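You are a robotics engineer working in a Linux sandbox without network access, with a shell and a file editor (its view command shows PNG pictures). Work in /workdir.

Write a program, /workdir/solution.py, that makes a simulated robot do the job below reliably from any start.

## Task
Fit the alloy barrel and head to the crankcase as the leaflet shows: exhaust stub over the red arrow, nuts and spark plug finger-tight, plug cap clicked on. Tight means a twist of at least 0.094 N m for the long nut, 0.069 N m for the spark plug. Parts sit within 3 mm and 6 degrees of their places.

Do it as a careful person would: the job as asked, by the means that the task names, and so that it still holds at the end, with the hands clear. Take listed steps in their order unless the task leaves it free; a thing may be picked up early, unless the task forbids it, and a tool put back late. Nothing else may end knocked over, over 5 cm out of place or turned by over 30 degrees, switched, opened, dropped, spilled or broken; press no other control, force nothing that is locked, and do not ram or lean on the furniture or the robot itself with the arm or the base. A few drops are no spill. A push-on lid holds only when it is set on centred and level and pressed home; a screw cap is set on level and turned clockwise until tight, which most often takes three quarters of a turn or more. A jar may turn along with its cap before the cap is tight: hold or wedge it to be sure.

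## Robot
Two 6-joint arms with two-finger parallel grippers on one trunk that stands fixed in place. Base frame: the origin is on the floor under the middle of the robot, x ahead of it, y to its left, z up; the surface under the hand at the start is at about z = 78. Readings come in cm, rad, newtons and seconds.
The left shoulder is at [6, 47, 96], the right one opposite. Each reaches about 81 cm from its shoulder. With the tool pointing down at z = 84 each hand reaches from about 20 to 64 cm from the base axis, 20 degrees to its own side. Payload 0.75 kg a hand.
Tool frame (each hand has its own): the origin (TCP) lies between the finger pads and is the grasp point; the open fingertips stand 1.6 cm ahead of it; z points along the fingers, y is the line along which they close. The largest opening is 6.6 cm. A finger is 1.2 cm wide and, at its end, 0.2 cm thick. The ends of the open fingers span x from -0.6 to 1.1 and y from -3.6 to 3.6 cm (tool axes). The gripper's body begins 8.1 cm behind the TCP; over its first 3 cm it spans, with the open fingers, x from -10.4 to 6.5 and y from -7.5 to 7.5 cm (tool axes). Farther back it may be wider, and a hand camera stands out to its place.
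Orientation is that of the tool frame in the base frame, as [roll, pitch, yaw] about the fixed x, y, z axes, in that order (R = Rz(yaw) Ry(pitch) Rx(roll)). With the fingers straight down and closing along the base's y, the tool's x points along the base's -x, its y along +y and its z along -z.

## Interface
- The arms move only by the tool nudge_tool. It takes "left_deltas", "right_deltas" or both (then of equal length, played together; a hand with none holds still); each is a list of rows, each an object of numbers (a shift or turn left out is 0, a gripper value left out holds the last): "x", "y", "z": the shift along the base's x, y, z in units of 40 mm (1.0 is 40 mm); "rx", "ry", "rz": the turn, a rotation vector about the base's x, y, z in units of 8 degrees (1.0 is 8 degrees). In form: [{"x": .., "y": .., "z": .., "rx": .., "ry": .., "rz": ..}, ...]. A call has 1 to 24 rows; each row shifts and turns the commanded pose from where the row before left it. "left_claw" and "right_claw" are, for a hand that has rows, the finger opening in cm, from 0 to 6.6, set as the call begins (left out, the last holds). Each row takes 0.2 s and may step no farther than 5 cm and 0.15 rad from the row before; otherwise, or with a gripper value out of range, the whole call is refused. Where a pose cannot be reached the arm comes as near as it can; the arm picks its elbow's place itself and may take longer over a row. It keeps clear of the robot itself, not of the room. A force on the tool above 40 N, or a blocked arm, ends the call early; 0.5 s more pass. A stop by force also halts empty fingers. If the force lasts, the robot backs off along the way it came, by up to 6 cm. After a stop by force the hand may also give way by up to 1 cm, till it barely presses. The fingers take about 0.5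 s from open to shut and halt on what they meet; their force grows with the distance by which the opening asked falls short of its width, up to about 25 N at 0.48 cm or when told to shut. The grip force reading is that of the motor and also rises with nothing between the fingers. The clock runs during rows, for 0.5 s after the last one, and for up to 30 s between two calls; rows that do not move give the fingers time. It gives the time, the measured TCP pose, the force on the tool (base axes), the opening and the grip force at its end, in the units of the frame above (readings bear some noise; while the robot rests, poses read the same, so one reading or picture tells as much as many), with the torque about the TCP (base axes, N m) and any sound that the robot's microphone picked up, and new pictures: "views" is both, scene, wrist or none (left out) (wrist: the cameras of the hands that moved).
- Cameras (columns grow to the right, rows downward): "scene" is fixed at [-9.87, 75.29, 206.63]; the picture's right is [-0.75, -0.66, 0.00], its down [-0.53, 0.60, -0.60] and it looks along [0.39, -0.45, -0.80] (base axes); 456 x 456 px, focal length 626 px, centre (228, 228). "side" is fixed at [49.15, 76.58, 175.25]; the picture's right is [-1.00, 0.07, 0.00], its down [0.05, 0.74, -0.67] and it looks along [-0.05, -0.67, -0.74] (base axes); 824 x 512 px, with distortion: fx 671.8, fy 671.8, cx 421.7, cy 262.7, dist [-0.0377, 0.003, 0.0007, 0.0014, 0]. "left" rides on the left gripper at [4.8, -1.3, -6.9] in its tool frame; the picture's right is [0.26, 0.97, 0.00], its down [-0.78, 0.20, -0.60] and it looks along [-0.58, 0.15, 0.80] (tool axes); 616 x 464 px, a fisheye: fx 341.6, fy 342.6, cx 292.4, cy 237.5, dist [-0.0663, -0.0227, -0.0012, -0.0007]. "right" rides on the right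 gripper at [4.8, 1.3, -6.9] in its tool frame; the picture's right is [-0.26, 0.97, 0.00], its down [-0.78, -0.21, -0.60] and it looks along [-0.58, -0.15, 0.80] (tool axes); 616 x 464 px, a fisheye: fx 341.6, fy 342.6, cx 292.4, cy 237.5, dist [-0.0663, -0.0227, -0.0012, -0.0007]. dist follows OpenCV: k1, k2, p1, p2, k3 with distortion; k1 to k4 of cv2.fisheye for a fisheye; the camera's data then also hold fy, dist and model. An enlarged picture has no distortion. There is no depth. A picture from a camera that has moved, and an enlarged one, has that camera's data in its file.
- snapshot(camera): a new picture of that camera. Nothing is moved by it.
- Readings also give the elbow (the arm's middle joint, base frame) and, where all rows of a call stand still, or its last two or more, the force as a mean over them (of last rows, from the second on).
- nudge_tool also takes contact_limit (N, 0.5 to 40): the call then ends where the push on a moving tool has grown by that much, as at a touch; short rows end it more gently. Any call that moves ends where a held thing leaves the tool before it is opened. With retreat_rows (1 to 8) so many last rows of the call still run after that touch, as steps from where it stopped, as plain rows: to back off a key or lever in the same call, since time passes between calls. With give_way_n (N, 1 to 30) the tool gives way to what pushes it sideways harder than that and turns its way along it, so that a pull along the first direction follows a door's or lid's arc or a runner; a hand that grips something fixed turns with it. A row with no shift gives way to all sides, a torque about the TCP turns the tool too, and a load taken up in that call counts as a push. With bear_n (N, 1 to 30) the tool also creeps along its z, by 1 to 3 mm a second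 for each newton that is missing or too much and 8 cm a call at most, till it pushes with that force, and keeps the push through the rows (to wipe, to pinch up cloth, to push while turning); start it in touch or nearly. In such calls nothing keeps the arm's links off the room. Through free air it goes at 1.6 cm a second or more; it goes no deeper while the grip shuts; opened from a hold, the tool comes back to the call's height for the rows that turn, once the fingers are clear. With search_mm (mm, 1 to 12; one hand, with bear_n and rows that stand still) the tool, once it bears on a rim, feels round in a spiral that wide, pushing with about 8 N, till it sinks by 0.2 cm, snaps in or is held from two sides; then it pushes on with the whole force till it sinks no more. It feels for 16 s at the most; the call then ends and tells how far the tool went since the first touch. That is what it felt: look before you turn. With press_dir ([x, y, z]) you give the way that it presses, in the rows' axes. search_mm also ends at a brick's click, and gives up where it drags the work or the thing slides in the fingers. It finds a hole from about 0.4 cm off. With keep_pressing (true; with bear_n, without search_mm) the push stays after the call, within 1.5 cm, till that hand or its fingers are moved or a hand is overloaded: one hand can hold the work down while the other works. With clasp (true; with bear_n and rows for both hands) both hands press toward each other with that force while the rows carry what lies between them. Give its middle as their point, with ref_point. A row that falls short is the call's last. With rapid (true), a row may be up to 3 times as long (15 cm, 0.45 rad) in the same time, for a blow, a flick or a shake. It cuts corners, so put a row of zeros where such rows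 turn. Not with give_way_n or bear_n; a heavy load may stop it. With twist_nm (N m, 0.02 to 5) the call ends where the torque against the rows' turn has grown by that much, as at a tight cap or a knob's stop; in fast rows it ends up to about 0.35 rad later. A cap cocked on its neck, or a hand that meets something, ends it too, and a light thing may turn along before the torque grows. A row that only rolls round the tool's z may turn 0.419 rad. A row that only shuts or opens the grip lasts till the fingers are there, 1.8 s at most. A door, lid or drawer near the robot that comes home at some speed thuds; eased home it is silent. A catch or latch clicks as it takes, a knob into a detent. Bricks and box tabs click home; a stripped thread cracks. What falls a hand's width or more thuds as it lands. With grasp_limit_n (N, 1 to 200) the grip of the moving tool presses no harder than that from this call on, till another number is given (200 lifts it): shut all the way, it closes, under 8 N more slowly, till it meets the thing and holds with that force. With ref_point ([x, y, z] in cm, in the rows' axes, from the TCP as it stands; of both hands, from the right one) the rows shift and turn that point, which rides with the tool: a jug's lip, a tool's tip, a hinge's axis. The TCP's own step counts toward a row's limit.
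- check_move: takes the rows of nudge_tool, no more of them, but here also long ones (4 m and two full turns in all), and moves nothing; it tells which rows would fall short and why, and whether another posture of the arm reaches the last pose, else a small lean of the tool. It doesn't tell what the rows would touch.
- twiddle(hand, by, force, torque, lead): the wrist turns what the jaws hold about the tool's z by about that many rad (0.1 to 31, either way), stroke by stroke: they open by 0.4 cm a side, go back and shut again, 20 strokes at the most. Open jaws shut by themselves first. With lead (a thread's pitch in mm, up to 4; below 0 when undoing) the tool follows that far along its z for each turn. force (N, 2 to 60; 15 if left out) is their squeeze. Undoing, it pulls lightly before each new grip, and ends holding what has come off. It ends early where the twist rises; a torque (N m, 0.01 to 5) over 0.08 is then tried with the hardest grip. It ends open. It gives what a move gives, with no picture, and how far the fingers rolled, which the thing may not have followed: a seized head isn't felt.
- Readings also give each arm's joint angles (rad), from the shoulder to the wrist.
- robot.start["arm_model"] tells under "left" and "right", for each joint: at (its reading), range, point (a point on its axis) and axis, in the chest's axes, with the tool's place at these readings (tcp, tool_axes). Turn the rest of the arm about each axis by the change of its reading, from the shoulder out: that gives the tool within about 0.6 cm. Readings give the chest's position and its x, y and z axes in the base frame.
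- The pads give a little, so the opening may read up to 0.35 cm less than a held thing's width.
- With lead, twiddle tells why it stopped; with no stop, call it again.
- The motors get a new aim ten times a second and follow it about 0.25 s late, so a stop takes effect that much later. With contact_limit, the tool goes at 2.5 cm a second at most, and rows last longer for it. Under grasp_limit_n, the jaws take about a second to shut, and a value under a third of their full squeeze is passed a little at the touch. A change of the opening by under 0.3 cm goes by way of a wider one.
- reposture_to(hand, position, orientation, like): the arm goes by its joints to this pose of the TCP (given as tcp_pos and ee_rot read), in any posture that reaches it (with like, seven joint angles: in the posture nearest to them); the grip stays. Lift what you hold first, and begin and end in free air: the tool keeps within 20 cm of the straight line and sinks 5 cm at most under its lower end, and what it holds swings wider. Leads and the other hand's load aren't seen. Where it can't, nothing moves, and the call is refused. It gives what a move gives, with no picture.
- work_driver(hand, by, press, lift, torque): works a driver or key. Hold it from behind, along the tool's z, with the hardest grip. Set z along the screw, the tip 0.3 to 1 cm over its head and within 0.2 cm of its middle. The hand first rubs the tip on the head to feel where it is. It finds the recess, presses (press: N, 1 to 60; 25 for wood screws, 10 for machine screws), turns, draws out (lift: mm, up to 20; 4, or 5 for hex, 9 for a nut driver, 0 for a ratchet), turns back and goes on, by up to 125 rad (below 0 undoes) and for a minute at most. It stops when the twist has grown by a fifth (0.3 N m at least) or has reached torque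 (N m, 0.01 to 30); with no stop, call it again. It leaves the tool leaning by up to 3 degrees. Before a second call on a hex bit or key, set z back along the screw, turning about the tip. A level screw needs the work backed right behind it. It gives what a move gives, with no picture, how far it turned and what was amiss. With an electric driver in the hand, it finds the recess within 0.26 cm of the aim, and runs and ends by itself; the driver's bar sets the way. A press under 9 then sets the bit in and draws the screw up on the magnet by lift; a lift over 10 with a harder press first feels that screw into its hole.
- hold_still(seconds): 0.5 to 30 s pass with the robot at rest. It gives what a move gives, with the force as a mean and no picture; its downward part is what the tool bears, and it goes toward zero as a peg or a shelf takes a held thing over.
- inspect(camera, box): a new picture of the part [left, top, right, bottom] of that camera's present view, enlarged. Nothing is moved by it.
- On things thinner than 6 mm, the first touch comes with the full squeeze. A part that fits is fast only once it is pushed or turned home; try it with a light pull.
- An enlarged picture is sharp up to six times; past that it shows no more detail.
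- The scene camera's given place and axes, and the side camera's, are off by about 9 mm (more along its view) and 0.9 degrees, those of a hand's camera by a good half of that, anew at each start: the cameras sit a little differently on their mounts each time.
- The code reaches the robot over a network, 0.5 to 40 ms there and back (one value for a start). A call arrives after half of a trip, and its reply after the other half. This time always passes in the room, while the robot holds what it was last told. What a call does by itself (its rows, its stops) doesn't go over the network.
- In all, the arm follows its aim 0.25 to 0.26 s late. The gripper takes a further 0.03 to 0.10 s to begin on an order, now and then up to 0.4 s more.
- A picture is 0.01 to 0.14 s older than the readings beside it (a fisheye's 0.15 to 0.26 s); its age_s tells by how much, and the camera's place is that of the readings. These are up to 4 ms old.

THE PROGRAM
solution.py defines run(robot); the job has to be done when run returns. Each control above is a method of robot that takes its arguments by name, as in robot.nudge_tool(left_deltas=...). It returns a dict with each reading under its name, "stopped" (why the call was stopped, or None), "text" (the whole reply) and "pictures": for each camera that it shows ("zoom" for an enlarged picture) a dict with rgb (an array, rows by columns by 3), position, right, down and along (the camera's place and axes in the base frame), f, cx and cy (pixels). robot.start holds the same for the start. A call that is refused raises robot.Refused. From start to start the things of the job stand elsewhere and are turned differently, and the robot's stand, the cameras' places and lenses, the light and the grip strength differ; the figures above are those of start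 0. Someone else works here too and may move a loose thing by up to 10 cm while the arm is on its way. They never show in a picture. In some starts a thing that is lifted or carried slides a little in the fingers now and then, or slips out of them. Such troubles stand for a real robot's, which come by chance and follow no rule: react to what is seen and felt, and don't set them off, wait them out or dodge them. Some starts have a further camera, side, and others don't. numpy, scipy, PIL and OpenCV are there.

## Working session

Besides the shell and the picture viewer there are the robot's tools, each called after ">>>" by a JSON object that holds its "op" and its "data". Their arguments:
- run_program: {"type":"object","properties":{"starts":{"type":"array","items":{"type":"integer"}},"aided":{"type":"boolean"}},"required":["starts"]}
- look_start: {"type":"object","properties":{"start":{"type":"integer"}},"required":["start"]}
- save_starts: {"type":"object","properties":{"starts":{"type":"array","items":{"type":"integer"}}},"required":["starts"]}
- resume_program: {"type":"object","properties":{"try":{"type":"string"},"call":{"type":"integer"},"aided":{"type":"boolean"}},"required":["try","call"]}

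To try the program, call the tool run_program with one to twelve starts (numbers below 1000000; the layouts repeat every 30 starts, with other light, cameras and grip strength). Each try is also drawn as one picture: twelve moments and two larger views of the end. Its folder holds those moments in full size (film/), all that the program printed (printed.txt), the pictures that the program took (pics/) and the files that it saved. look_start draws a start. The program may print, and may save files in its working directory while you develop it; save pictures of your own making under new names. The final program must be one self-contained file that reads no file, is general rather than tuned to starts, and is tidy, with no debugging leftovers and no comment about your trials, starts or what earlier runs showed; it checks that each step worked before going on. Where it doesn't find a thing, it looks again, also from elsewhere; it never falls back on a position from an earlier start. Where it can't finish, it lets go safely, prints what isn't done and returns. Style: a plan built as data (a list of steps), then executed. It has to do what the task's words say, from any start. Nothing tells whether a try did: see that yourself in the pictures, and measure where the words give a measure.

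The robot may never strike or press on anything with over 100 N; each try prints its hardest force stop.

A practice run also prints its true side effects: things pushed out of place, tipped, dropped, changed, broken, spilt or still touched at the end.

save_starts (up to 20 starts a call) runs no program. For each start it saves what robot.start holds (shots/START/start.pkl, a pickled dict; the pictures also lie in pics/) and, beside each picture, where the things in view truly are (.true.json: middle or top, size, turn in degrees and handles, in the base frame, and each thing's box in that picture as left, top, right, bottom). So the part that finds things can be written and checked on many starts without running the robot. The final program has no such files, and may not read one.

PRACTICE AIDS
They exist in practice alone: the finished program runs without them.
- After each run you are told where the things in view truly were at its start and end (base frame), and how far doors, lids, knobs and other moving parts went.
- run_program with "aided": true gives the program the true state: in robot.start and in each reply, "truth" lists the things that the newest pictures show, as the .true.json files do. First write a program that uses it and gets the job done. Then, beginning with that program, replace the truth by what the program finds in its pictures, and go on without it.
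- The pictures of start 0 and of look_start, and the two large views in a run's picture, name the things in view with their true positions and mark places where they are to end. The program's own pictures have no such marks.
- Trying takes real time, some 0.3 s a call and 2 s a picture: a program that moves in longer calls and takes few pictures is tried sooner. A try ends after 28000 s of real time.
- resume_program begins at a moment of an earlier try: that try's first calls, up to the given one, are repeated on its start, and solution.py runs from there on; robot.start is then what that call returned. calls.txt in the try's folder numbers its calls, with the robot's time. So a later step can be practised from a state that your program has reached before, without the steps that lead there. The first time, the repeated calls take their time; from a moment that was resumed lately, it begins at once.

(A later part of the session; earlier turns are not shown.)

```bash
cd /workdir; sed -n 421,470p runs/050_start534/log.txt | cut -c1-260; cat src/b_arm.py
```

```text
[981 1314s] STEP 19 screw the spark plug in cpu 58
[981 1314s]  PICK left spark plug [50.7  19.49 81.15] y-21.6 t0.0 lean 15 use 1 cost 0.3
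[987 1322s]    refit l spark plug m0.83 n199  d [ 0.12  0.   -0.01] [ 0.  -0.6  1.2] [50.82 19.5  81.14] y-20.4 t0.6 | true [51.3, 19.6, 81.2] y129.0 t0 z[78.0, 84.4] 
[992 1327s]    settle True 4 [-0.01  0.06 -0.15] [ 0.4 -0.1 -0.1]
[997 1332s]    sink left -0.05 moved [ 0.02 -0.06 -2.79] [-0.1 -0.1 -0.3] F [ 1.  -0.7  1.7]
[1001 1336s]    grip l spark plug m0.72 n134  d [-0.05  0.05 -0.04] [-0.5 -0.4  1.7] [50.61 19.67 84.56] y-22.1 t1.2 | true [51.0, 19.8, 84.6] y129.0 t1 z[81.4, 87.8] w0.95
[1004 1340s]    grip l spark plug m0.91 n166  d [-0.03 -0.01 -0.01] [-0.  -0.2 -0.8] [37.35 -6.12 85.42] y-58.8 t0.2 | true [38.0, -6.0, 85.6] y91.0 t1 z[82.4, 88.8] w0.95
[1005 1342s]    settle True 0 [ 0.05 -0.09  0.39] [-0.4 -0.1  0.4]
[1010 1346s]    sink left -0.03 moved [ 0.05 -0.13 -1.57] [-0.6 -0.2  0.1] F [-3.1  5.8  4. ]
[1010 1346s]  RELEASE spark plug [37.5  -6.36 82.17] y-59.6 t1.1 w 0.95 F [-3.1  5.8  4. ]
[1014 1350s]    refit l spark plug m-0.10 n10 BAD d [-0.98  1.22 -0.  ] [  0.4   0.2 -16.5] [36.41 -4.89 82.34] y-76.5 t0.5 | true [35.2, -3.1, 80.0] y-94.0 t90 z[78.8, 81.2] 
[1014 1350s]    examine l spark plug m0.06 n29 False [37.02 -5.1  81.25] y17.4 t128.8 | true [35.2, -3.1, 80.0] y-94.0 t90 z[78.8, 81.2]
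[1018 1359s]   sweep r [37.87 -8.9  79.2 ] ['spark plug']
[1019 1359s]    examine r spark plug m0.53 n153 False [34.57 -3.23 79.95] y-106.4 t97.1 | true [35.2, -3.1, 80.0] y-94.0 t90 z[78.8, 81.2]
[1020 1359s]    examine r spark plug m0.18 n56 False [22.71 26.2  78.77] y-96.7 t95.2 | true [35.2, -3.1, 80.0] y-94.0 t90 z[78.8, 81.2]
[1021 1359s]    examine r spark plug m0.18 n58 False [25.25  8.55 81.14] y-0.6 t1.3 | true [35.2, -3.1, 80.0] y-94.0 t90 z[78.8, 81.2]
[1022 1359s]    examine r spark plug m0.18 n59 False [25.25 15.55 81.15] y58.9 t1.9 | true [35.2, -3.1, 80.0] y-94.0 t90 z[78.8, 81.2]
[1023 1359s]    examine r spark plug m0.23 n67 False [25.25 -5.51 81.14] y57.6 t3.0 | true [35.2, -3.1, 80.0] y-94.0 t90 z[78.8, 81.2]
[1026 1363s]    examine r spark plug m0.43 n105 False [34.62 -3.16 79.97] y-106.3 t96.0 | true [35.2, -3.1, 80.0] y-94.0 t90 z[78.8, 81.2]
[1029 1366s]   sweep r [ 34.64 -32.1   79.2 ] ['spark plug']
[1033 1370s]   sweep l [34.86 23.08 79.2 ] ['spark plug']
[1037 1375s]   sweep r [ 51.78 -33.31  79.2 ] ['spark plug']
[1040 1380s]   sweep r [51.96 -0.35 79.2 ] ['spark plug']
[1041 1380s]    examine r spark plug m0.64 n164 True [34.62 -3.1  79.97] y-98.5 t94.0 | true [35.2, -3.1, 80.0] y-94.0 t90 z[78.8, 81.2]
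[1041 1380s]  PICK right spark plug [34.62 -3.1  79.97] y-99.0 t95.0 lean 49 use 1 cost 3.5
[1045 1387s]    refit r spark plug m0.69 n171  d [ 0.02  0.17 -0.18] [0.2 1.8 0.3] [34.64 -2.93 79.79] y-97.6 t93.2 | true [35.2, -3.1, 80.0] y-94.0 t90 z[78.8, 81.2] 
[1045 1387s]    examine r spark plug m0.65 n163 True [34.62 -2.94 79.84] y-97.7 t93.2 | true [35.2, -3.1, 80.0] y-94.0 t90 z[78.8, 81.2]
[1046 1389s]   nudge_tool {} right hand out of reach, approached as far as the arm can: row 1 (row 1: the arm would meet the robot's body; short by 0.7 cm and 0.017 rad)
[1046 1389s] !! Setback in 'screw the spark plug in': the right arm was at the end of its reach
[1046 1389s]  RECOVER
[1053 1400s]    refit r crankcase m0.87 n1118  d [0.04 0.06 0.04] [ 0.  -0.3  0.1] [ 47.03 -29.57  89.24] y136.0 t0.5 | true [47.7, -29.6, 89.2] y136.0 t0 z[79.2, 99.3] 
[1053 1400s]  PICK right spark plug [34.64 -2.93 79.97] y-98.7 t95.0 lean 49 use 1 cost 3.5
[1057 1408s]    refit r spark plug m0.70 n168  d [-0.03  0.01 -0.23] [0.7 2.  0.2] [34.6  -2.92 79.74] y-97.3 t92.9 | true [35.2, -3.1, 80.0] y-94.0 t90 z[78.8, 81.2] 
[1057 1408s]    examine r spark plug m0.65 n154 True [34.58 -2.93 79.82] y-97.4 t93.1 | true [35.2, -3.1, 80.0] y-94.0 t90 z[78.8, 81.2]
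[1058 1410s]   nudge_tool {} right hand out of reach, approached as far as the arm can: row 1 (row 1: the arm would meet the robot's body; short by 0.5 cm and 0.0 rad)
[1058 1410s] !! Setback in 'screw the spark plug in': the right arm was at the end of its reach
[1058 1410s]  RECOVER
[1065 1421s]    refit r crankcase m0.88 n1398  d [-0.05 -0.05  0.04] [-0.3  0.1  0.1] [ 46.98 -29.62  89.2 ] y136.1 t0.3 | true [47.7, -29.6, 89.2] y136.0 t0 z[79.2, 99.3] 
[1065 1421s]  PICK right spark plug [34.6  -2.92 79.97] y-98.5 t95.0 lean 49 use 1 cost 3.5
[1067 1428s]   nudge_tool {} right hand out of reach, approached as far as the arm can: row 5 (row 5: the arm would meet the robot's body; short by 0.6 cm and 0.017 rad)
[1067 1428s] !! Setback in 'screw the spark plug in': the right arm was at the end of its reach
[1067 1428s]  RECOVER
[1074 1440s]    refit r crankcase m0.88 n1378  d [0.01 0.01 0.04] [-0.5  0.1 -0.1] [ 46.99 -29.61  89.2 ] y136.1 t0.5 | true [47.7, -29.6, 89.2] y136.0 t0 z[79.2, 99.3] 
[1074 1440s]  PICK right spark plug [34.6  -2.92 79.97] y-98.5 t95.0 lean 49 use 1 cost 3.5
[1076 1447s]   nudge_tool {} right hand out of reach, approached as far as the arm can: row 7 (row 7: the arm would meet the robot's body; short by 0.5 cm and 0.035 rad)
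[1076 1447s] !! Setback in 'screw the spark plug in': the right arm was at the end of its reach
[1076 1447s]  RECOVER
[1083 1458s]    refit r crankcase m0.91 n1256  d [0.01 0.   0.1 ] [-0.4  0.1 -0. ] [ 47.   -29.61  89.26] y136.1 t0.4 | true [47.7, -29.6, 89.2] y136.0 t0 z[79.2, 99.3] 
[1083 1458s]  PICK right spark plug [34.6  -2.92 79.97] y-98.5 t95.0 lean 49 use 1 cost 3.5
[1087 1466s]    refit r spark plug m0.74 n168  d [ 0.02  0.   -0.23] [0.8 2.6 0.2] [34.62 -2.91 79.74] y-96.8 t92.3 | true [35.2, -3.1, 80.0] y-94.0 t90 z[78.8, 81.2] 
# ---------------------------------------------------------------- the arms

UPPER_ARM, ELBOW_CRANK, FOREARM, HAND_LENGTH = 30.0, 5.955, 30.0, 19.96
LINKS = [(0, 0, 0), (0, 0, 0), (ELBOW_CRANK, 0, UPPER_ARM), (0, 0, FOREARM), (0, 0, 0),
         (0, 0, HAND_LENGTH)]
JOINT_AXES = [2, 1, 1, 2, 1, 2]
LOWEST = np.array([-2.9, -1.4, 0.5, -2.0, 0.25, -2.95])
HIGHEST = np.array([2.9, 1.17, 2.3, 2.0, 2.14, 2.95])
PLAY = np.array([0.001, 0.009, 0.004, 0.001, 0.001, 0.001])     # by which friction holds a joint back
SAG = np.array([0, 0.015, 0.007, 0, 0.003, 0])                  # and by which the arm's weight does
WEIGHTS = np.array([0, 0, 11.5, 11.1, 0, 5.3])     # N, of the arm, as if borne at its joints
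HEAVY, STALL = 13.3, 14.5           # N m under which the shoulder rises only slowly, and not at all
STIFFNESS = 5.0                     # N per cm that the tool is held back, at the least
TRUNK = 20.0                        # what the wrist keeps ahead of
FULL_OPENING = 6.6
TIP = 1.6                           # the fingertips, ahead of the tool's origin
PAD = np.array([0.32, 0, TIP])      # the middle of their ends
SPINDLE = frame(PAD, PAD + HAND_LENGTH * EZ, EX)      # the line to them from the wrist
ROW_KEYS, ROW_UNITS = ("x", "y", "z", "rx", "ry", "rz"), np.repeat([4, 8 * DEG], 3)


class Setback(Exception):
    """Something did not go as planned, and may be tried again."""


def link_poses(q):
    """The poses of the six links, from the shoulder; the last is the tool's."""
    poses, pose = [], np.eye(4)
    for angle, offset, axis in zip(q, LINKS, JOINT_AXES):
        c, s, (x, y, z) = math.cos(angle), math.sin(angle), offset
        pose = pose @ np.array([[c, -s, 0, x], [s, c, 0, y], [0, 0, 1, z], [0, 0, 0, 1]] if axis == 2
                               else [[c, 0, s, x], [0, 1, 0, y], [-s, 0, c, z], [0, 0, 0, 1]])
        poses.append(pose)
    return poses


def joint_rates(q, point=(0, 0, 0)):
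    """How a point of the tool shifts, and the tool turns, with each joint (base axes)."""
    poses = link_poses(q)
    axes = np.array([pose[:3, k] for pose, k in zip(poses, JOINT_AXES)])
    levers = apply(poses[-1], point) - np.array([pose[:3, 3] for pose in poses])
    return np.c_[np.cross(axes, levers), axes].T


def joints_for(pose):
    """The elbow-up joint angles for a tool pose given from the shoulder, or None."""
    x, y, z = pose[:3, 3] - HAND_LENGTH * pose[:3, 2]
    upper, crank = math.hypot(UPPER_ARM, ELBOW_CRANK), math.atan2(ELBOW_CRANK, UPPER_ARM)
    cosine = (x * x + y * y + z * z - upper ** 2 - FOREARM ** 2) / (2 * upper * FOREARM)
    if abs(cosine) >= 1:
        return None
    bend = math.acos(cosine)
    lean = (math.atan2(math.hypot(x, y), z)
            - math.atan2(FOREARM * math.sin(bend), upper + FOREARM * cosine))
    q = [math.atan2(y, x), lean - crank, bend + crank]
    r = link_poses(q)[-1][:3, :3].T @ pose[:3, :3]
    return np.array(q + [math.atan2(r[1, 2], r[0, 2]), math.acos(max(-1, min(r[2, 2], 1))),
                         math.atan2(r[2, 1], -r[2, 0])])


def lens_pixels(picture, local):
    """Where points, given in a hand camera's axes, lie in its fisheye picture."""
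    angle = np.arctan2(norm(local[:, :2], axis=1), local[:, 2])[:, None]
    angle = np.minimum(angle, 1.3)
    bent = angle * (1 + sum(k * angle ** (2 * i + 2) for i, k in enumerate(picture["dist"])))
    return unit(local[:, :2]) * bent * [picture["f"], picture["fy"]] + [picture["cx"], picture["cy"]]


class Arm:
    """One arm: its readings, the errors that they bear, and its plain moves."""

    def __init__(self, robot, side):
        self.robot, self.side = robot, side
        self.outward = 1 if side == "left" else -1
        self.shoulder = np.add(robot.start["chest position"],
                               robot.start["arm_model"][side]["point"][1])
        self.errors = np.zeros(15)        # joint offsets, shift of the stand, pose of the camera
        self.slack = np.zeros(6)          # where each joint's aim lies within its play
        self.drag = 0.0                   # the upward force that is read in a free descent
        self.steady = False               # whether it has come to rest for a picture
        self.shut = False                 # whether the fingers squeeze
        self.held = self.pinch = None     # the thing in the fingers, and how it was taken
        self.grip = None                  # its pose in the tool
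        self.sounds = []                  # what was heard while it moved
        self.take(robot.start)
        self.aim = self.q                 # the commanded joint angles
        self.adrift = True                # whether they are only roughly known
        self.lens = robot.start["pictures"][side]
        self.mount = inv(self.tool()) @ frame(self.lens["position"], self.lens["along"],
                                              self.lens["right"])

    def take(self, reply):
        """Notes the readings of a reply; the tool's place refines the coarse joint angles."""
        def reading(name):
            return np.array(reply[f"{self.side}_{name}"], float)
        q = np.delete(reading("joint angles"), 2) * np.where(np.equal(JOINT_AXES, 2), -self.outward, 1)
        roll, pitch, yaw = reading("ee_rot")
        tool = link_poses(q)[-1]
        miss = np.r_[reading("tcp_pos") - self.shoulder - tool[:3, 3],
                     turn_of(turn(EZ * yaw) @ turn(EY * pitch) @ turn(EX * roll) @ inv(tool))]
        weights = np.array([0.07, 0.07, 0.07, 1, 1, 1])
        rates = joint_rates(q) * weights[:, None]
        self.q = q + np.linalg.solve(rates.T @ rates + np.eye(6), rates.T @ (miss * weights))
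        self.force = reading("mean force" if f"{self.side}_mean force" in reply else "wrist_force")
        self.torque = reading("wrist_torque")
        self.opening = float(reading("gripper_width"))
        self.sounds += [line for line in reply["text"].splitlines() if line.startswith("heard")]
        self.reply = reply

    def heard(self, sound):
        return any(sound in line for line in self.sounds)

    def stand(self):
        return shift(self.shoulder + self.errors[6:9])

    def tool(self, q=None):
        return self.stand() @ link_poses((self.q if q is None else q) + self.errors[:6])[-1]

    def eye(self):
        """The camera's pose in the tool."""
        return pose_of(self.errors[9:]) @ self.mount

    def load(self):
        """Points all over the thing in the fingers, in the tool's frame; None without one."""
        return apply(self.grip, self.held.kind.skin) if self.held else None

    def burden(self, q):
        """The torque that the arm and its load put on the shoulder."""
        poses = link_poses(q)
        moment = WEIGHTS @ [pose[:3, 3] for pose in poses]
        if self.held:
            moment += self.held.kind.weight * apply(poses[-1] @ self.grip, self.held.kind.middle)
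        return moment[:2] @ [math.cos(q[0]), math.sin(q[0])] / 100

    def rates(self, point=(0, 0, 0), q=None):
        return joint_rates((self.q if q is None else q) + self.errors[:6], point)

    def solve(self, pose, leeway=0.0):
        """The joint readings at which the tool truly has this pose, or None."""
        q = joints_for(inv(self.stand()) @ pose)
        if q is None or apply(pose, -HAND_LENGTH * EZ)[0] < TRUNK:
            return None
        q -= self.errors[:6]
        return q if (q > LOWEST - leeway).all() and (q < HIGHEST + leeway).all() else None

    def bearing(self, point):
        return math.atan2(point[1] - self.shoulder[1], point[0] - self.shoulder[0])

    def leaning(self, point, lean=0.0, roll=0.0, sway=0.0):
        """The tool's pose at a point: downward, but leaning away from the shoulder and sideways."""
        return (shift(point) @ turn(EZ * self.bearing(point)) @ turn(EX * sway)
                @ turn(EY * (np.pi - lean)) @ turn(EZ * roll))

    def anchor(self):
        """Commands the present posture outright if the aim is not well known; only for free air."""
        if self.adrift:
            aim = self.q - SAG
            pose = shift(self.shoulder) @ link_poses(aim)[-1]
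            with contextlib.suppress(self.robot.Refused):
                self.take(self.robot.reposture_to(
                    hand=self.side, position=pose[:3, 3].tolist(), like=list(self.reply[f"{self.side}_joint angles"]),
                    orientation=Rotation.from_matrix(pose[:3, :3]).as_euler("xyz").tolist()))
                self.aim, self.slack, self.adrift = aim, np.zeros(6), bool(self.reply["stopped"])

    def command(self, aims, claw=None, **options):
        """Takes the aim through these joint angles, one a row."""
        poses = [link_poses(q)[-1] for q in [self.aim, *aims]]
        steps = [np.r_[(b - a)[:3, 3], turn_of(b @ inv(a))] for a, b in zip(poses, poses[1:])]
        rows = [dict(zip(ROW_KEYS, (step / ROW_UNITS).round(6).tolist())) for step in steps]
        self.steady = False
        if claw is not None:
            options[f"{self.side}_claw"] = float(np.clip(claw, 0, FULL_OPENING))
        for first in range(0, len(rows), 24):
            self.take(self.robot.nudge_tool(**{f"{self.side}_deltas": rows[first:first + 24]}, **options))
            self.aim = aims[:first + 24][-1]
            stop = self.reply["stopped"] or "at the end of its reach" * ("out of reach" in self.reply["text"])
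            if stop:
                self.aim, self.slack, self.adrift = self.q, np.zeros(6), True
                if "torque grew" in stop:
                    return
                raise Setback(f"the {self.side} arm was {stop}")

    def send(self, goals, **options):
        """Moves through these joint angles, one a row, taking up the play of joints that turn back."""
        last, lead, aims = self.q, self.lead() - self.slack, []
        for goal in goals:
            play = PLAY * [1, max(self.burden(goal), 5) / 8.5, 1, 1, 1, 1]
            play = np.where(goal == last, np.inf, play)
            self.slack, last = np.clip(self.slack + 2 * (goal - last), -play, play), goal
            aims.append(goal + lead + self.slack)
        self.command(aims, **options)

    def stay(self, rows=1, **options):
        self.send([self.q] * rows, **options)

    def jaws(self, opening):
        if self.shut or opening == 0 or abs(opening - self.opening) > 0.1:
            self.shut = opening == 0
            self.stay(3, claw=opening)

    def lead(self):
        return self.aim - self.q

    def ease(self, lead):
        """Takes a push off the tool, by going back to the lead that its aim had before."""
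        self.command(np.linspace(self.aim, self.q + lead, 4)[1:])

    def follow(self, path, speed=18.0, **options):
        """Moves along a path of joint angles, at most this fast (cm/s), easing in and out."""
        corners = np.array([self.q] + list(path))
        dense = np.concatenate([np.linspace(a, b, int(np.abs(b - a).max() / 0.05) + 1, endpoint=False)
                                for a, b in zip(corners, corners[1:])] + [corners[-1:]])
        poses = [link_poses(q)[-1] for q in dense]
        steps = np.array([apart(a, b) for a, b in zip(poses, poses[1:])]) / [0.2 * speed, 0.118]
        turns = np.diff(dense, axis=0)
        rises = -turns[:, 1] / [0.014 * max(STALL - self.burden(q), 0.35) for q in dense[:-1]]
        gone = np.r_[0, np.cumsum(np.c_[steps, np.abs(turns) / 0.2, rises].max(axis=1) + 1e-9)]
        for count in itertools.count(1):
            paces = np.minimum(1, 0.5 * np.minimum(np.arange(count) + 1, count - np.arange(count)))
            if paces.sum() >= gone[-1]:
                break
        marks = np.cumsum(paces) / paces.sum() * gone[-1]
        self.send(np.array([np.interp(marks, gone, joint) for joint in dense.T]).T, **options)

    def line(self, start, end, leeway=0.0):
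        """The joint angles along the straight way between two poses, or None."""
        length, angle = apart(start, end)
        parts = np.linspace(0, 1, int(max(length / 1.5, angle / 0.15)) + 2)[1:]
        path = [self.solve(blend(start, end, part), leeway) for part in parts]
        if any(q is None for q in path) or np.abs(np.diff(path, axis=0)).max(initial=0) > 1:
            return None
        return path

    def straight(self, pose, speed=8.0, **options):
        path = self.line(self.tool(), pose, leeway=0.05)
        if path is None:
            raise Setback(f"the {self.side} arm cannot reach far enough")
        self.follow(path, speed, **options)

    def lift(self, by, speed=8.0):
        self.straight(shift(0, 0, by) @ self.tool(), speed)

    def hoist(self, by):
        """Raises the tool; by the elbow alone if the shoulder is heavily laden, and by the shoulder
        alone if the arm is stretched."""
        q = self.solve(shift(0, 0, by) @ self.tool(), 0.05)
        if self.burden(self.q) > HEAVY and self.q[2] > 0.5:
            q = self.q + min(by / FOREARM, self.q[2] - 0.45) * np.array([0, 0, -1, 0, 1, 0])
        self.follow([self.q + by / 50 * np.array([0, -1, 0, 0, 1, 0]) if q is None else q], 5.0)

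    def roll(self, angle, pace, twist):
        """Turns about the upright spindle, by pace (rad) a row; tells whether it met with a twist (N m)."""
        borne, lead = np.sign(angle) * self.torque[2], self.lead()
        if borne > twist + 0.04:
            return True
        spindle = link_poses(self.aim)[-1] @ SPINDLE
        self.command([joints_for(spindle @ turn(EZ * part) @ inv(SPINDLE))
                      for part in np.linspace(0, angle, int(abs(angle) / pace) + 2)[1:]],
                     twist_nm=float(np.clip(twist - borne, 0.07, twist + 0.05)), rapid=pace > 0.14)
        if not self.reply["stopped"]:
            return False
        self.ease(lead)
        return True

    def poise(self, pose, within, point=(0, 0, 0), tries=12):
        """Comes down to a pose, noting what force the joints' friction feigns, and settles there."""
        self.straight(pose, 5.0)
        self.drag = self.force[2]
        self.settle(pose, within, point, tries)

    def sink(self, height, push=7.0):
        """Goes straight down to a height, or till something holds it up with this force (N), which
        it then takes off again. Tells how far above the height it is left. The force shows in its
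        reading, or else in how far the tool falls short."""
        start, lead = self.tool(), self.lead()
        left, short, pushed = start[2, 3] - height, -0.3, 0.0
        for _ in range(30):
            if left < 0.04:
                break
            step, before = np.clip(max(min(left, 0.6), left / 3), 0.15, 1.2), left
            goal = blend(self.tool(), start, 0.5)
            goal[2, 3] = height + left - step
            self.straight(goal, 3.0)
            left = self.tool()[2, 3] - height
            short += step - (before - left)
            pushed = max(self.force[2] - self.drag, STIFFNESS * short)
            if pushed < 3 and before - left > 0.5 * step:
                lead, short = self.lead(), min(short, 0)
            elif pushed > push * (1 if before - left < 0.5 * step else 1.6):
                break
        if pushed > 3:
            self.ease(lead)
        return left

    def settle(self, pose, within=0.06, point=(0, 0, 0), tries=12):
        """Works against the joints' friction till a point of the tool is this near to its goal.
        The last millimetres sideways are left to the wrist, whose joints stick least."""
        for attempt in range(tries):
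            tool = self.tool()
            miss = np.r_[apply(pose, point) - apply(tool, point), turn_of(pose @ inv(tool))]
            rough = abs(miss[2]) > 0.1 + within + 0.03 * attempt or norm(miss[3:]) > (
                0.008 + 0.06 * within + 0.002 * attempt)
            if not rough and norm(miss[:2]) < within:
                return True
            step, rates = np.zeros(6), self.rates(point)
            if rough or norm(miss[:2]) > 0.3:
                step = np.linalg.solve(rates, miss)
            else:
                step[3:5] = np.linalg.solve(rates[:2, 3:5], miss[:2]) * 0.6
            self.follow([self.q + step * min(1, 0.15 / np.abs(step).max())], speed=8.0)
        return False

    def look(self, points, margin):
        """An enlarged picture, by this hand's camera, of some points and a margin round them;
        None if they are out of view."""
        for _ in range(6):
            if not self.steady:
                before = self.q
                self.stay()
                self.steady = np.abs(self.q - before)[:3].max() < 0.006
        camera = self.tool() @ self.eye()
        local = apply(inv(camera), np.atleast_2d(points))
        pixels, size = lens_pixels(self.lens, local), np.array(self.lens["rgb"].shape[1::-1])
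        inside = ((pixels > 0) & (pixels < size)).all(axis=1)
        if not inside.any():
            return None
        low, high = pixels[inside].min(axis=0), pixels[inside].max(axis=0)
        half = (high - low).max() / 2 + np.arctan(margin / norm(local.mean(axis=0))) * self.lens["f"]
        half = np.clip(half, 35, 190)
        middle = np.clip((low + high) / 2, half, size - half)
        box = np.r_[middle - half, middle + half].round().astype(int).tolist()
        picture = self.robot.inspect(camera=self.side, box=box)["pictures"]["zoom"]
        return View(picture, camera, [(fingers(self.opening), self.tool())])
```

```bash
cd /workdir; cat src/j_hands.py
```

```text
# ---------------------------------------------------------------- handling

CLEAR = 2.5             # how far the fingers, or a load, rise above what they leave
SWING = 0.025           # rad that the crankcase turns per cm drawn, for each cm of lever
NEAR = 47.3             # from the right shoulder: as far as the hand can work upright on the engine


def strain(q):
    """How awkward a posture is: stretched out, near the wrist's straight line, or much twisted."""
    return (2 * max(0, 0.85 - q[2]) + 2 * max(0, 0.6 - q[4]) + 0.3 * abs(q[3]) + 0.05 * abs(q[5])
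            + 2 * max(0, abs(q[5]) - 2.5))


def rise_over(kind, pose, tool):
    """How far the tool must rise from a grasp to be clear of the thing."""
    top = apply(pose, kind.skin)[:, 2].max()
    return top - apply(tool, EZ * TIP)[2] + CLEAR


def foot_gaps(poses, points):
    """The distances of points from the crankcase's foot, for each of its poses."""
    local = np.array([apply(inv(pose), points)[:, :2] for pose in poses])
    return norm(np.maximum(np.abs(local) - FOOT_HALF, 0), axis=2)


def towed(pose, stud, goals):
    """The poses, a centimetre apart, through which the crankcase goes when drawn toward these goals."""
    poses = [pose]
    for goal in goals:
        while norm(goal[:2] - pose[:2, 3]) > 0.6 and len(poses) < 60:
            step, pivot = unit((goal - pose[:3, 3]) * [1, 1, 0]), apply(pose, stud)
            pose = shift(step) @ spun(pose, SWING * np.cross(pivot - pose[:3, 3], step)[2], pivot)
            poses.append(pose)
    return poses


class Hands:
    """Picks things up, puts them down, and draws the crankcase along."""

    def __init__(self, scene, sight):
        self.scene, self.sight = scene, sight
        self.right = scene.arms[0]
        self.lane = []          # the poses through which the crankcase is still to go

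    # -- planning

    def grasps(self, arm, thing, pose, use=TO_CARRY, also=()):
        """The pinches by which an arm can take a thing at a pose, the best first."""
        scene, kind = self.scene, thing.kind
        things = (scene.standing() if thing is scene.engine else scene.standing(thing)) + list(also)
        loose = [other for other in things if other not in (scene.board, thing)]
        numbers = np.flatnonzero(kind.pinches.use == use if use == TO_DRAG else kind.pinches.use >= use)
        tools = pose @ kind.pinches.pose[numbers]
        wrists = tools[:, :3, 3] - HAND_LENGTH * tools[:, :3, 2] - arm.shoulder
        slants = np.abs(tools[:, 2, 1])
        costs = kind.pinches.cost[numbers] + 2 * (tools[:, 2, 2] + slants)
        for miss in thing.misses:
            costs += 1.5 * (np.abs(tools[:, :3, 1] @ miss[:3, 1]) + tools[:, :3, 2] @ miss[:3, 2] > 1.93)
        likely = (tools[:, 2, 2] < -0.5) & (slants < 0.52) & (norm(wrists, axis=1) < 61.5)
        order = np.argsort(np.where(likely, costs, np.inf), kind="stable")[:likely.sum()]
        for batch in np.split(order, range(40, len(order), 40)):
            ranked = []
            for k in batch[scene.might_fit(arm, tools[batch], kind.pinches.opening[numbers[batch]], things)]:
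                pinch, q = kind.holds[numbers[k]], arm.solve(tools[k])
                if q is not None:
                    tight = max(0, 1.2 - scene.clearance(arm, q, pinch.opening, None, loose))
                    ranked.append((costs[k] + strain(q) + 2 * tight + kind.weight * max(0, 0.95 - q[2]), k, pinch))
            for _, k, pinch in sorted(ranked):
                if scene.reach(arm, tools[k], rise_over(kind, pose, tools[k]), pinch.opening, things) is not None:
                    yield pinch

    def gettable(self, thing, pose=None, also=()):
        pose = thing.pose if pose is None else pose
        return any(next(self.grasps(arm, thing, pose, also=also), None) for arm in self.scene.arms)

    def finished(self):
        """The engine as it will stand in the end."""
        return Thing(ENGINE, self.lane[-1] if self.lane else self.scene.engine.pose)

    def spots(self, arm, thing):
        """Free places where an arm could leave a thing for the right hand, the best first."""
        scene, kind = self.scene, thing.kind
        local = level_grid((-12, -63), (12.1, 24), 1.0, 0.0).reshape(-1, 3)
        inside = (BOARD_HALF - np.abs(local[:, :2])).min(axis=1)
        local[inside < 0, 2] = TABLE - BOARD_TOP
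        local = local[((inside > kind.foot + 0.5) | (inside < -min(kind.radius, 5) - 1.5))
                      & (FIXTURES.gap(local) > kind.foot + 0.7)]
        if kind in GASKETS:
            local = np.r_[local, at_height(GASKET_RESTS, RISER_HEIGHT)]
        points = apply(scene.board.pose, local)
        reach, from_left = (norm((points - other.shoulder)[:, :2], axis=1) for other in scene.arms)
        room = foot_gaps([scene.engine.pose] + self.lane, points).min(axis=0)
        for other in scene.standing(thing, scene.board, scene.engine):
            outline = apply(other.pose, other.kind.skin)[:, :2]
            room = np.minimum(room, cKDTree(outline).query(points[:, :2])[0])
        room += local[:, 2].clip(0) - min(kind.radius, 6)
        costs = (0.03 * norm(points - thing.middle(), axis=1) + 0.3 * np.maximum(0, 5 - room)
                 + 0.1 * np.maximum(0, -6 - local[:, 0]) + 0.1 * np.maximum(0, reach - 52)
                 + 0.3 * np.maximum(0, 15 - norm((points - self.finished().middle())[:, :2], axis=1)))
        if arm is self.right:
            free = (room > 1.5) & (reach > 30) & (reach < 66)
            costs += 0.2 * np.maximum(0, 82 - from_left)
        else:
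            free = (room > 1.5) & (from_left < 75) & (reach < 72)
            costs += 0.3 * np.maximum(0, np.maximum(reach, from_left) - 64)
        costs += kind.weight * (0.03 * local[:, 1] + 0.1 * np.maximum(0, reach - 38))
        return points[free][np.argsort(costs[free])]

    def placing(self, arm, thing, grip, opening, spots, rest, use=None):
        """A pose at one of these spots in which an arm can put a thing down, and from which the right
        hand can take it for a use, if one is named; None if there is no such pose."""
        scene, things = self.scene, self.scene.standing(thing)
        for spot in spots if (rest @ inv(grip))[2, 2] < -0.55 else ():
            yaws = np.arange(0, 360, 15) * DEG if tilt_of(rest) < 1 or use is None else (
                self.right.bearing(spot) + np.arange(-130, -40, 20) * DEG)
            poses = [flat(*spot, yaw) @ rest for yaw in yaws]
            ranked = [(strain(q), k) for k, q in enumerate(arm.solve(pose @ inv(grip)) for pose in poses)
                      if q is not None]
            for pose in [poses[k] for _, k in sorted(ranked)[:6]]:
                tool = shift(0, 0, 1.2 if thing.kind in GASKETS else 0.6) @ pose @ inv(grip)
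                if (scene.reach(arm, tool, rise_over(thing.kind, pose, tool), opening, things) is not None
                        and (use is None or next(self.grasps(self.right, thing, pose, use, [self.finished()]), None))):
                    return pose
        return None

    def setting(self, arm, thing, choice):
        """A pinch among these, and a pose at which the thing can be put down with it: upright if
        that can be done, else lying with its top toward the right shoulder. Raised spots come first."""
        spots, rests = self.spots(arm, thing), thing.kind.rests
        aims = [(rests[0], TO_MOUNT), (rests[0], TO_STAND)] + [(rest, TO_STAND) for rest in rests[1:]]
        batches = spots[spots[:, 2] > BOARD_TOP + 0.5], spots[:8:2], spots[8:50:3], spots[50:250:8]
        for aim, batch, pinch in itertools.product(aims, batches, choice):
            pose = self.placing(arm, thing, pinch.grip, pinch.opening, batch, *aim)
            if pose is not None:
                return pinch, pose
        return None, None

    # -- doing

    @staticmethod
    def missed(thing, how):
        """A setback after which a thing has to be looked for anew."""
        thing.lose()
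        return Setback(how)

    def approach(self, arm, thing, pinch):
        """Lowers the fingers round a thing, after a look from just above it; gives the pose aimed at."""
        planned = thing.pose
        rise = rise_over(thing.kind, planned, planned @ pinch.pose)
        arm.jaws(pinch.opening)
        self.scene.go(arm, arm.solve(shift(0, 0, rise) @ planned @ pinch.pose))
        if not self.sight.measure(arm, thing):
            raise self.missed(thing, f"the {thing.kind.name} is not where it was")
        grasp = thing.pose @ pinch.pose
        if max(np.divide(apart(planned, thing.pose), (0.8, 0.3))) > 1 and self.scene.reach(
                arm, grasp, rise, pinch.opening, self.scene.standing(thing)) is None:
            raise Setback(f"the {thing.kind.name} has to be taken in another way")
        thing.misses.append(grasp)
        rise = rise_over(thing.kind, thing.pose, grasp)
        if apart(planned, thing.pose)[1] > 0.5:
            self.scene.go(arm, arm.solve(shift(0, 0, rise) @ grasp))
        arm.poise(shift(0, 0, rise - CLEAR + 0.5) @ grasp, 0.12, EZ * TIP)
        if arm.sink(grasp[2, 3] - pinch.deeper, 5.0 if pinch.deeper else 7.0) > 0.45 + pinch.deeper:
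            arm.lift(rise)
            raise Setback(f"the fingers do not get down round the {thing.kind.name}")
        if pinch.use == TO_MOUNT and not pinch.deeper:
            arm.settle(grasp, 0.08, EZ * TIP, tries=6)
        return grasp

    def pick(self, arm, thing, pinch):
        grasp = self.approach(arm, thing, pinch)
        grip = inv(arm.tool()) @ grasp @ pinch.grip
        arm.jaws(0)
        if not -0.45 < arm.opening - pinch.width < 0.55:
            arm.jaws(pinch.opening)
            arm.lift(rise_over(thing.kind, thing.pose, grasp))
            raise self.missed(thing, f"the fingers missed the {thing.kind.name}")
        centring = (inv(arm.tool()) @ grasp @ shift(EZ * TIP))[1, 3]
        arm.held, arm.grip, arm.pinch = thing, shift(0, -centring, 0) @ grip, pinch
        thing.rest_on(None)
        thing.misses.clear()
        self.sight.calibration.marks.clear()

    def take(self, arm, thing, pinch):
        self.pick(arm, thing, pinch)
        arm.hoist(CLEAR + 1.5 + 0.5 * thing.kind.weight)
        self.scene.back_off(arm)
        self.check_grip(arm)

    def has_lost(self, arm):
        """Notes, and tells, whether the load has left the fingers."""
        thing = arm.held
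        if arm.opening < max(0.4, 0.5 * arm.pinch.width) and thing is not self.scene.engine:
            thing.pose, arm.held = arm.tool() @ arm.grip, None
            thing.lose()
        return arm.held is None

    def check_grip(self, arm):
        """Makes sure that the load is still in the fingers, and sees how it sits there."""
        name = arm.held.kind.name
        if self.has_lost(arm):
            raise Setback(f"the {name} slipped out of the fingers")
        return self.sight.measure_grip(arm)

    def let_go(self, arm, opening):
        arm.held.pose, arm.held = arm.tool() @ arm.grip, None
        arm.jaws(opening)

    def release(self, arm):
        """Opens the fingers and draws them off upward."""
        above = shift(0, 0, rise_over(arm.held.kind, arm.tool() @ arm.grip, arm.tool())) @ arm.tool()
        self.let_go(arm, arm.pinch.opening)
        arm.straight(above, 5.0)

    def place_for(self, arm):
        """A pose near the right arm in which the load can be put down; if need be, just as it hangs."""
        thing = arm.held
        _, pose = self.setting(arm, thing, [arm.pinch._replace(grip=arm.grip)])
        if pose is None:
            hanging = turn(EY * 160 * DEG) @ arm.grip
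            points = apply(hanging, thing.kind.skin)
            rest = shift(*-points[:, :2].mean(axis=0), -points[:, 2].min()) @ hanging
            pose = self.placing(arm, thing, arm.grip, arm.pinch.opening, self.spots(arm, thing)[::5], rest)
        if pose is None:
            raise Setback(f"there is no place to put the {thing.kind.name} down")
        return pose

    def put_down(self, arm):
        """Sets the load down at a free place, which is chosen anew if the load slides on the way."""
        thing = arm.held
        for _ in range(3):
            pose, grip = self.place_for(arm), arm.grip
            self.scene.go(arm, arm.solve(shift(0, 0, CLEAR + 0.5) @ pose @ inv(grip), 0.05))
            self.check_grip(arm)
            if max(np.divide(apart(grip, arm.grip), (1.0, 0.12))) < 1:
                break
        tool = pose @ inv(arm.grip)
        arm.poise(shift(0, 0, 1) @ tool, 0.3, tries=4)
        arm.sink(tool[2, 3] - 0.15, 5.0)
        self.release(arm)
        thing.pose = pose
        if not self.sight.measure(arm, thing):
            thing.lose()

    def free_hands(self):
        for arm in self.scene.arms:
            if arm.held:
                self.put_down(arm)

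    def drags(self, thing):
        """Arms, pinches and shifts by which a gasket can be drawn to where a hand can take it."""
        scene, start = self.scene, thing.middle()
        obstacles = cKDTree(np.concatenate([scene.pegs()] + [
            apply(other.pose, other.kind.skin) for other in scene.standing(thing, scene.board)])[:, :2])
        for arm in scene.nearest_arms(start):
            choice = list(itertools.islice(self.grasps(arm, thing, thing.pose, TO_DRAG), 8))
            for spot in sorted(self.spots(arm, thing), key=lambda spot: norm(spot - start))[:200:2] if choice else ():
                gaps = obstacles.query(np.linspace(start, spot, 15)[:, :2])[0]
                heading = unit((spot - start) * [1, 1, 0])
                if (spot[2] < start[2] and gaps.min() > min(gaps[0] - 0.2, thing.kind.foot)
                        and self.gettable(thing, flat(*spot, yaw_of(thing.pose)))):
                    way = shift(heading * (norm(spot - start) + 2.5))
                    for pinch in choice:
                        path = arm.line(thing.pose @ pinch.pose, way @ thing.pose @ pinch.pose)
                        if path and all(scene.clearance(arm, q, 0.2, None, scene.standing(thing)) > 0 for q in path):
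                            yield arm, pinch, way

    def drag(self, thing, arm, pinch, way):
        """Draws a gasket along, with the fingertips bearing lightly on the board inside it."""
        self.approach(arm, thing, pinch)
        lead = arm.lead()
        arm.lift(-0.7, 3.0)
        arm.straight(way @ arm.tool(), 3.0)
        arm.ease(lead)
        arm.lift(CLEAR + 2)
        thing.pose = way @ thing.pose
        thing.lose()

    def shift_over(self, thing):
        """Takes a thing with either hand, and puts it down within the right arm's reach. Where that
        cannot be done, it moves something that crowds the thing, or the place that both hands reach."""
        scene = self.scene
        drag = None if self.gettable(thing) else next(self.drags(thing), None)
        if drag:
            return self.drag(thing, *drag)
        crowded = scene.board.pose[:3, 3] * [0.95, 0, 1] if self.gettable(thing) else thing.middle()
        others = [other for other in scene.standing(scene.board, scene.engine, thing)
                  if other.carrier is None and norm(other.middle() - crowded) < 13 + other.kind.radius]
        for mover in [thing] + sorted(others, key=lambda other: norm(other.middle() - crowded)):
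            for use, arm in itertools.product((TO_STAND, TO_CARRY), scene.nearest_arms(mover.middle())):
                unlike = {}
                for pinch in itertools.islice(self.grasps(arm, mover, mover.pose, use), 150):
                    unlike.setdefault(tuple((pinch.grip[:3, 2] * 8).round()), pinch)
                pinch, _ = self.setting(arm, mover, list(unlike.values()))
                if pinch:
                    self.take(arm, mover, pinch)
                    return self.put_down(arm)
        raise self.missed(thing, f"neither hand can get at the {thing.kind.name}")

    def fetch(self, thing, usable):
        """Gets a thing into the right hand with a usable grip, moving it about first if need be."""
        for _ in range(10):
            if self.right.held is thing and usable(self.right.grip, self.right.pinch):
                return
            self.free_hands()
            self.sight.find([thing])
            if thing.kind is BARREL:
                self.sight.find_stub(thing)
            pinch = next((pinch for pinch in self.grasps(self.right, thing, thing.pose, TO_MOUNT)
                          if usable(pinch.grip, pinch)), None)
            if pinch:
                self.take(self.right, thing, pinch)
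            else:
                self.shift_over(thing)
        raise Setback(f"the {thing.kind.name} will not sit well in the fingers")

    # -- the crankcase, which is too heavy to lift

    def leading_stud(self, goal):
        """The stud, in the crankcase's frame, that best faces both a goal and the right arm."""
        back = inv(self.scene.engine.pose)
        heading = unit(apply(back, [goal, self.right.shoulder])[:, :2]).sum(axis=0)
        return np.r_[STUDS[np.argmax(STUDS @ heading)], DECK]

    def within_reach(self):
        return norm((self.scene.engine.middle() - self.right.shoulder)[:2]) < NEAR

    def overhang(self):
        """How far the crankcase's foot stands out over the board's rim."""
        corners = apply(self.scene.engine.pose, at_height(rectangle(*FOOT_HALF), 0))
        return -min(map(self.scene.inside_board, corners))

    def lanes(self):
        """Ways that bring the crankcase near the right arm, past the board's pegs, with their costs."""
        scene, start = self.scene, self.scene.engine.pose
        here = scene.on_board(start[:3, 3])
        if self.within_reach():
            yield 4 * max(0, 7 - scene.inside_board(start[:3, 3])), [start]
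        for local in level_grid((-7.5, -25.5), (6.1, 0), 1.5, 0.0).reshape(-1, 3):
            goal = apply(scene.board.pose, local)
            if not 36 < norm((goal - self.right.shoulder)[:2]) < NEAR - 1.2 or norm(local - here) < 1.5:
                continue
            for bend in (0, 0.6):
                goals = [apply(scene.board.pose, here + bend * (local - here) * [0.3, 1, 0]), goal]
                poses = towed(start, self.leading_stud(np.mean(goals, axis=0)), goals)
                gaps = foot_gaps(poses, scene.pegs())
                tight = np.maximum(0, np.minimum(gaps[0], 2.5) - gaps.min(axis=0)).max()
                yield len(poses) + 20 * tight + 4 * max(0, 9.5 - scene.inside_board(goal)), poses

    def plan_lane(self):
        """Chooses the crankcase's way; gives the things that it would sweep along or shut in, and those
        that the board would push off the table if a foot of the crankcase caught on its rim."""
        scene, engine = self.scene, self.scene.engine
        start, parts, options = engine.pose, scene.standing(scene.board, engine), []
        stuck = [thing for thing in parts if not self.gettable(thing)]
        for cost, poses in self.lanes():
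            gaps = [foot_gaps(poses, apply(thing.pose, thing.kind.skin)).min(axis=1) for thing in parts]
            swept = [thing for thing, gap in zip(parts, gaps)
                     if gap.min() < min(gap[0] - 0.3, 1.5 + 0.25 * thing.kind.height) or gap[-1] <= 0]
            options.append((cost + sum(30 if thing in stuck else 6 for thing in swept), poses, swept))
        best = (np.inf, [], [])
        for cost, poses, swept in sorted(options, key=lambda option: option[0])[:60]:
            if cost < best[0]:
                engine.pose = poses[-1]
                cost += 60 * sum(not self.gettable(thing) for thing in stuck)
                best = min(best, (cost, poses, swept), key=lambda option: option[0])
        engine.pose, self.lane = start, best[1]
        if not self.lane:
            raise Setback("the board has no place within the right arm's reach")
        exposed = [thing for thing in parts if self.overhang() > 4 and len(self.lane) > 1
                   and scene.on_board(thing.middle())[0] < -BOARD_HALF[0]]
        return [thing for thing in parts if thing not in stuck
                and (thing in best[2] + exposed or not self.gettable(thing, also=[self.finished()]))]

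    def tow(self):
        """Draws the crankcase by a stud, one stroke along its lane; if it can be, with one finger
        behind the stud, so that little depends on friction."""
        scene, arm, engine = self.scene, self.right, self.scene.engine
        choice = list(self.grasps(arm, engine, engine.pose))
        for length, behind in ((9, 0.93), (9, 0.83), (5, 0.83), (9, 0.65), (9, 0), (5, 0), (3, 0)):
            poses = self.lane[:length + 1]
            stud = self.leading_stud(poses[-1][:3, 3])
            track = np.array([apply(pose, stud) - apply(poses[0], stud) for pose in poses[1:]])
            for pinch in choice:
                grasp = engine.pose @ pinch.pose
                if norm(pinch.pose[:2, 3] - stud[:2]) < 2 and abs(grasp[:3, 1] @ unit(track[-1])) >= behind and all(
                        q is not None and scene.clearance(arm, q, things=scene.standing(engine)) > 0.5
                        for q in (arm.solve(shift(way) @ grasp) for way in track)):
                    return self.stroke(pinch, stud, track, yaw_of(poses[-1] @ inv(poses[0])))
        raise Setback("no stud of the crankcase can be reached")

    def stroke(self, pinch, stud, track, swing):
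        """Draws a stud along a track, and sees where that has left the crankcase. One that overhangs
        the board is tipped forward, which lifts its hind feet over the rim."""
        arm, engine = self.right, self.scene.engine
        self.pick(arm, engine, pinch)
        lead, start, to_tip = arm.lead(), arm.tool(), self.overhang() > 0.7
        tip = turn(np.cross(engine.pose[:3, 2], EZ + 0.06 * unit(track[-1])) @ start[:3, :3])
        try:
            for way in track:
                goal = shift(*(way - (arm.tool() - start)[:3, 3])[:2], 0) @ arm.tool()
                if to_tip and arm.line(arm.tool() @ tip, shift(track[-1]) @ start @ tip):
                    goal, to_tip = goal @ tip, False
                arm.straight(goal, 3.0)
            arm.ease(lead)
        finally:
            self.release(arm)
            pivot = apply(engine.pose, stud)
            level = flat(*pivot, yaw_of(engine.pose) + swing) @ shift(-stud)
            poses = [spun(level, angle * DEG, pivot) for angle in sorted(range(-42, 43, 7), key=abs)]
            if not self.sight.relocate(arm, engine, poses, False, 1.5):
                engine.lose()

    def draw_near(self):
        """Brings the crankcase to where the right hand can work on it from straight above."""
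        self.free_hands()
        for _ in range(24):
            self.sight.find([self.scene.engine] + [part for part in self.scene.parts if part.last is not None])
            in_the_way = self.plan_lane()
            if in_the_way:
                self.shift_over(max(in_the_way, key=lambda thing: thing.kind.size))
            elif len(self.lane) > 1:
                self.tow()
            else:
                self.lane = []
                return
        raise Setback("the crankcase does not come within reach")
```

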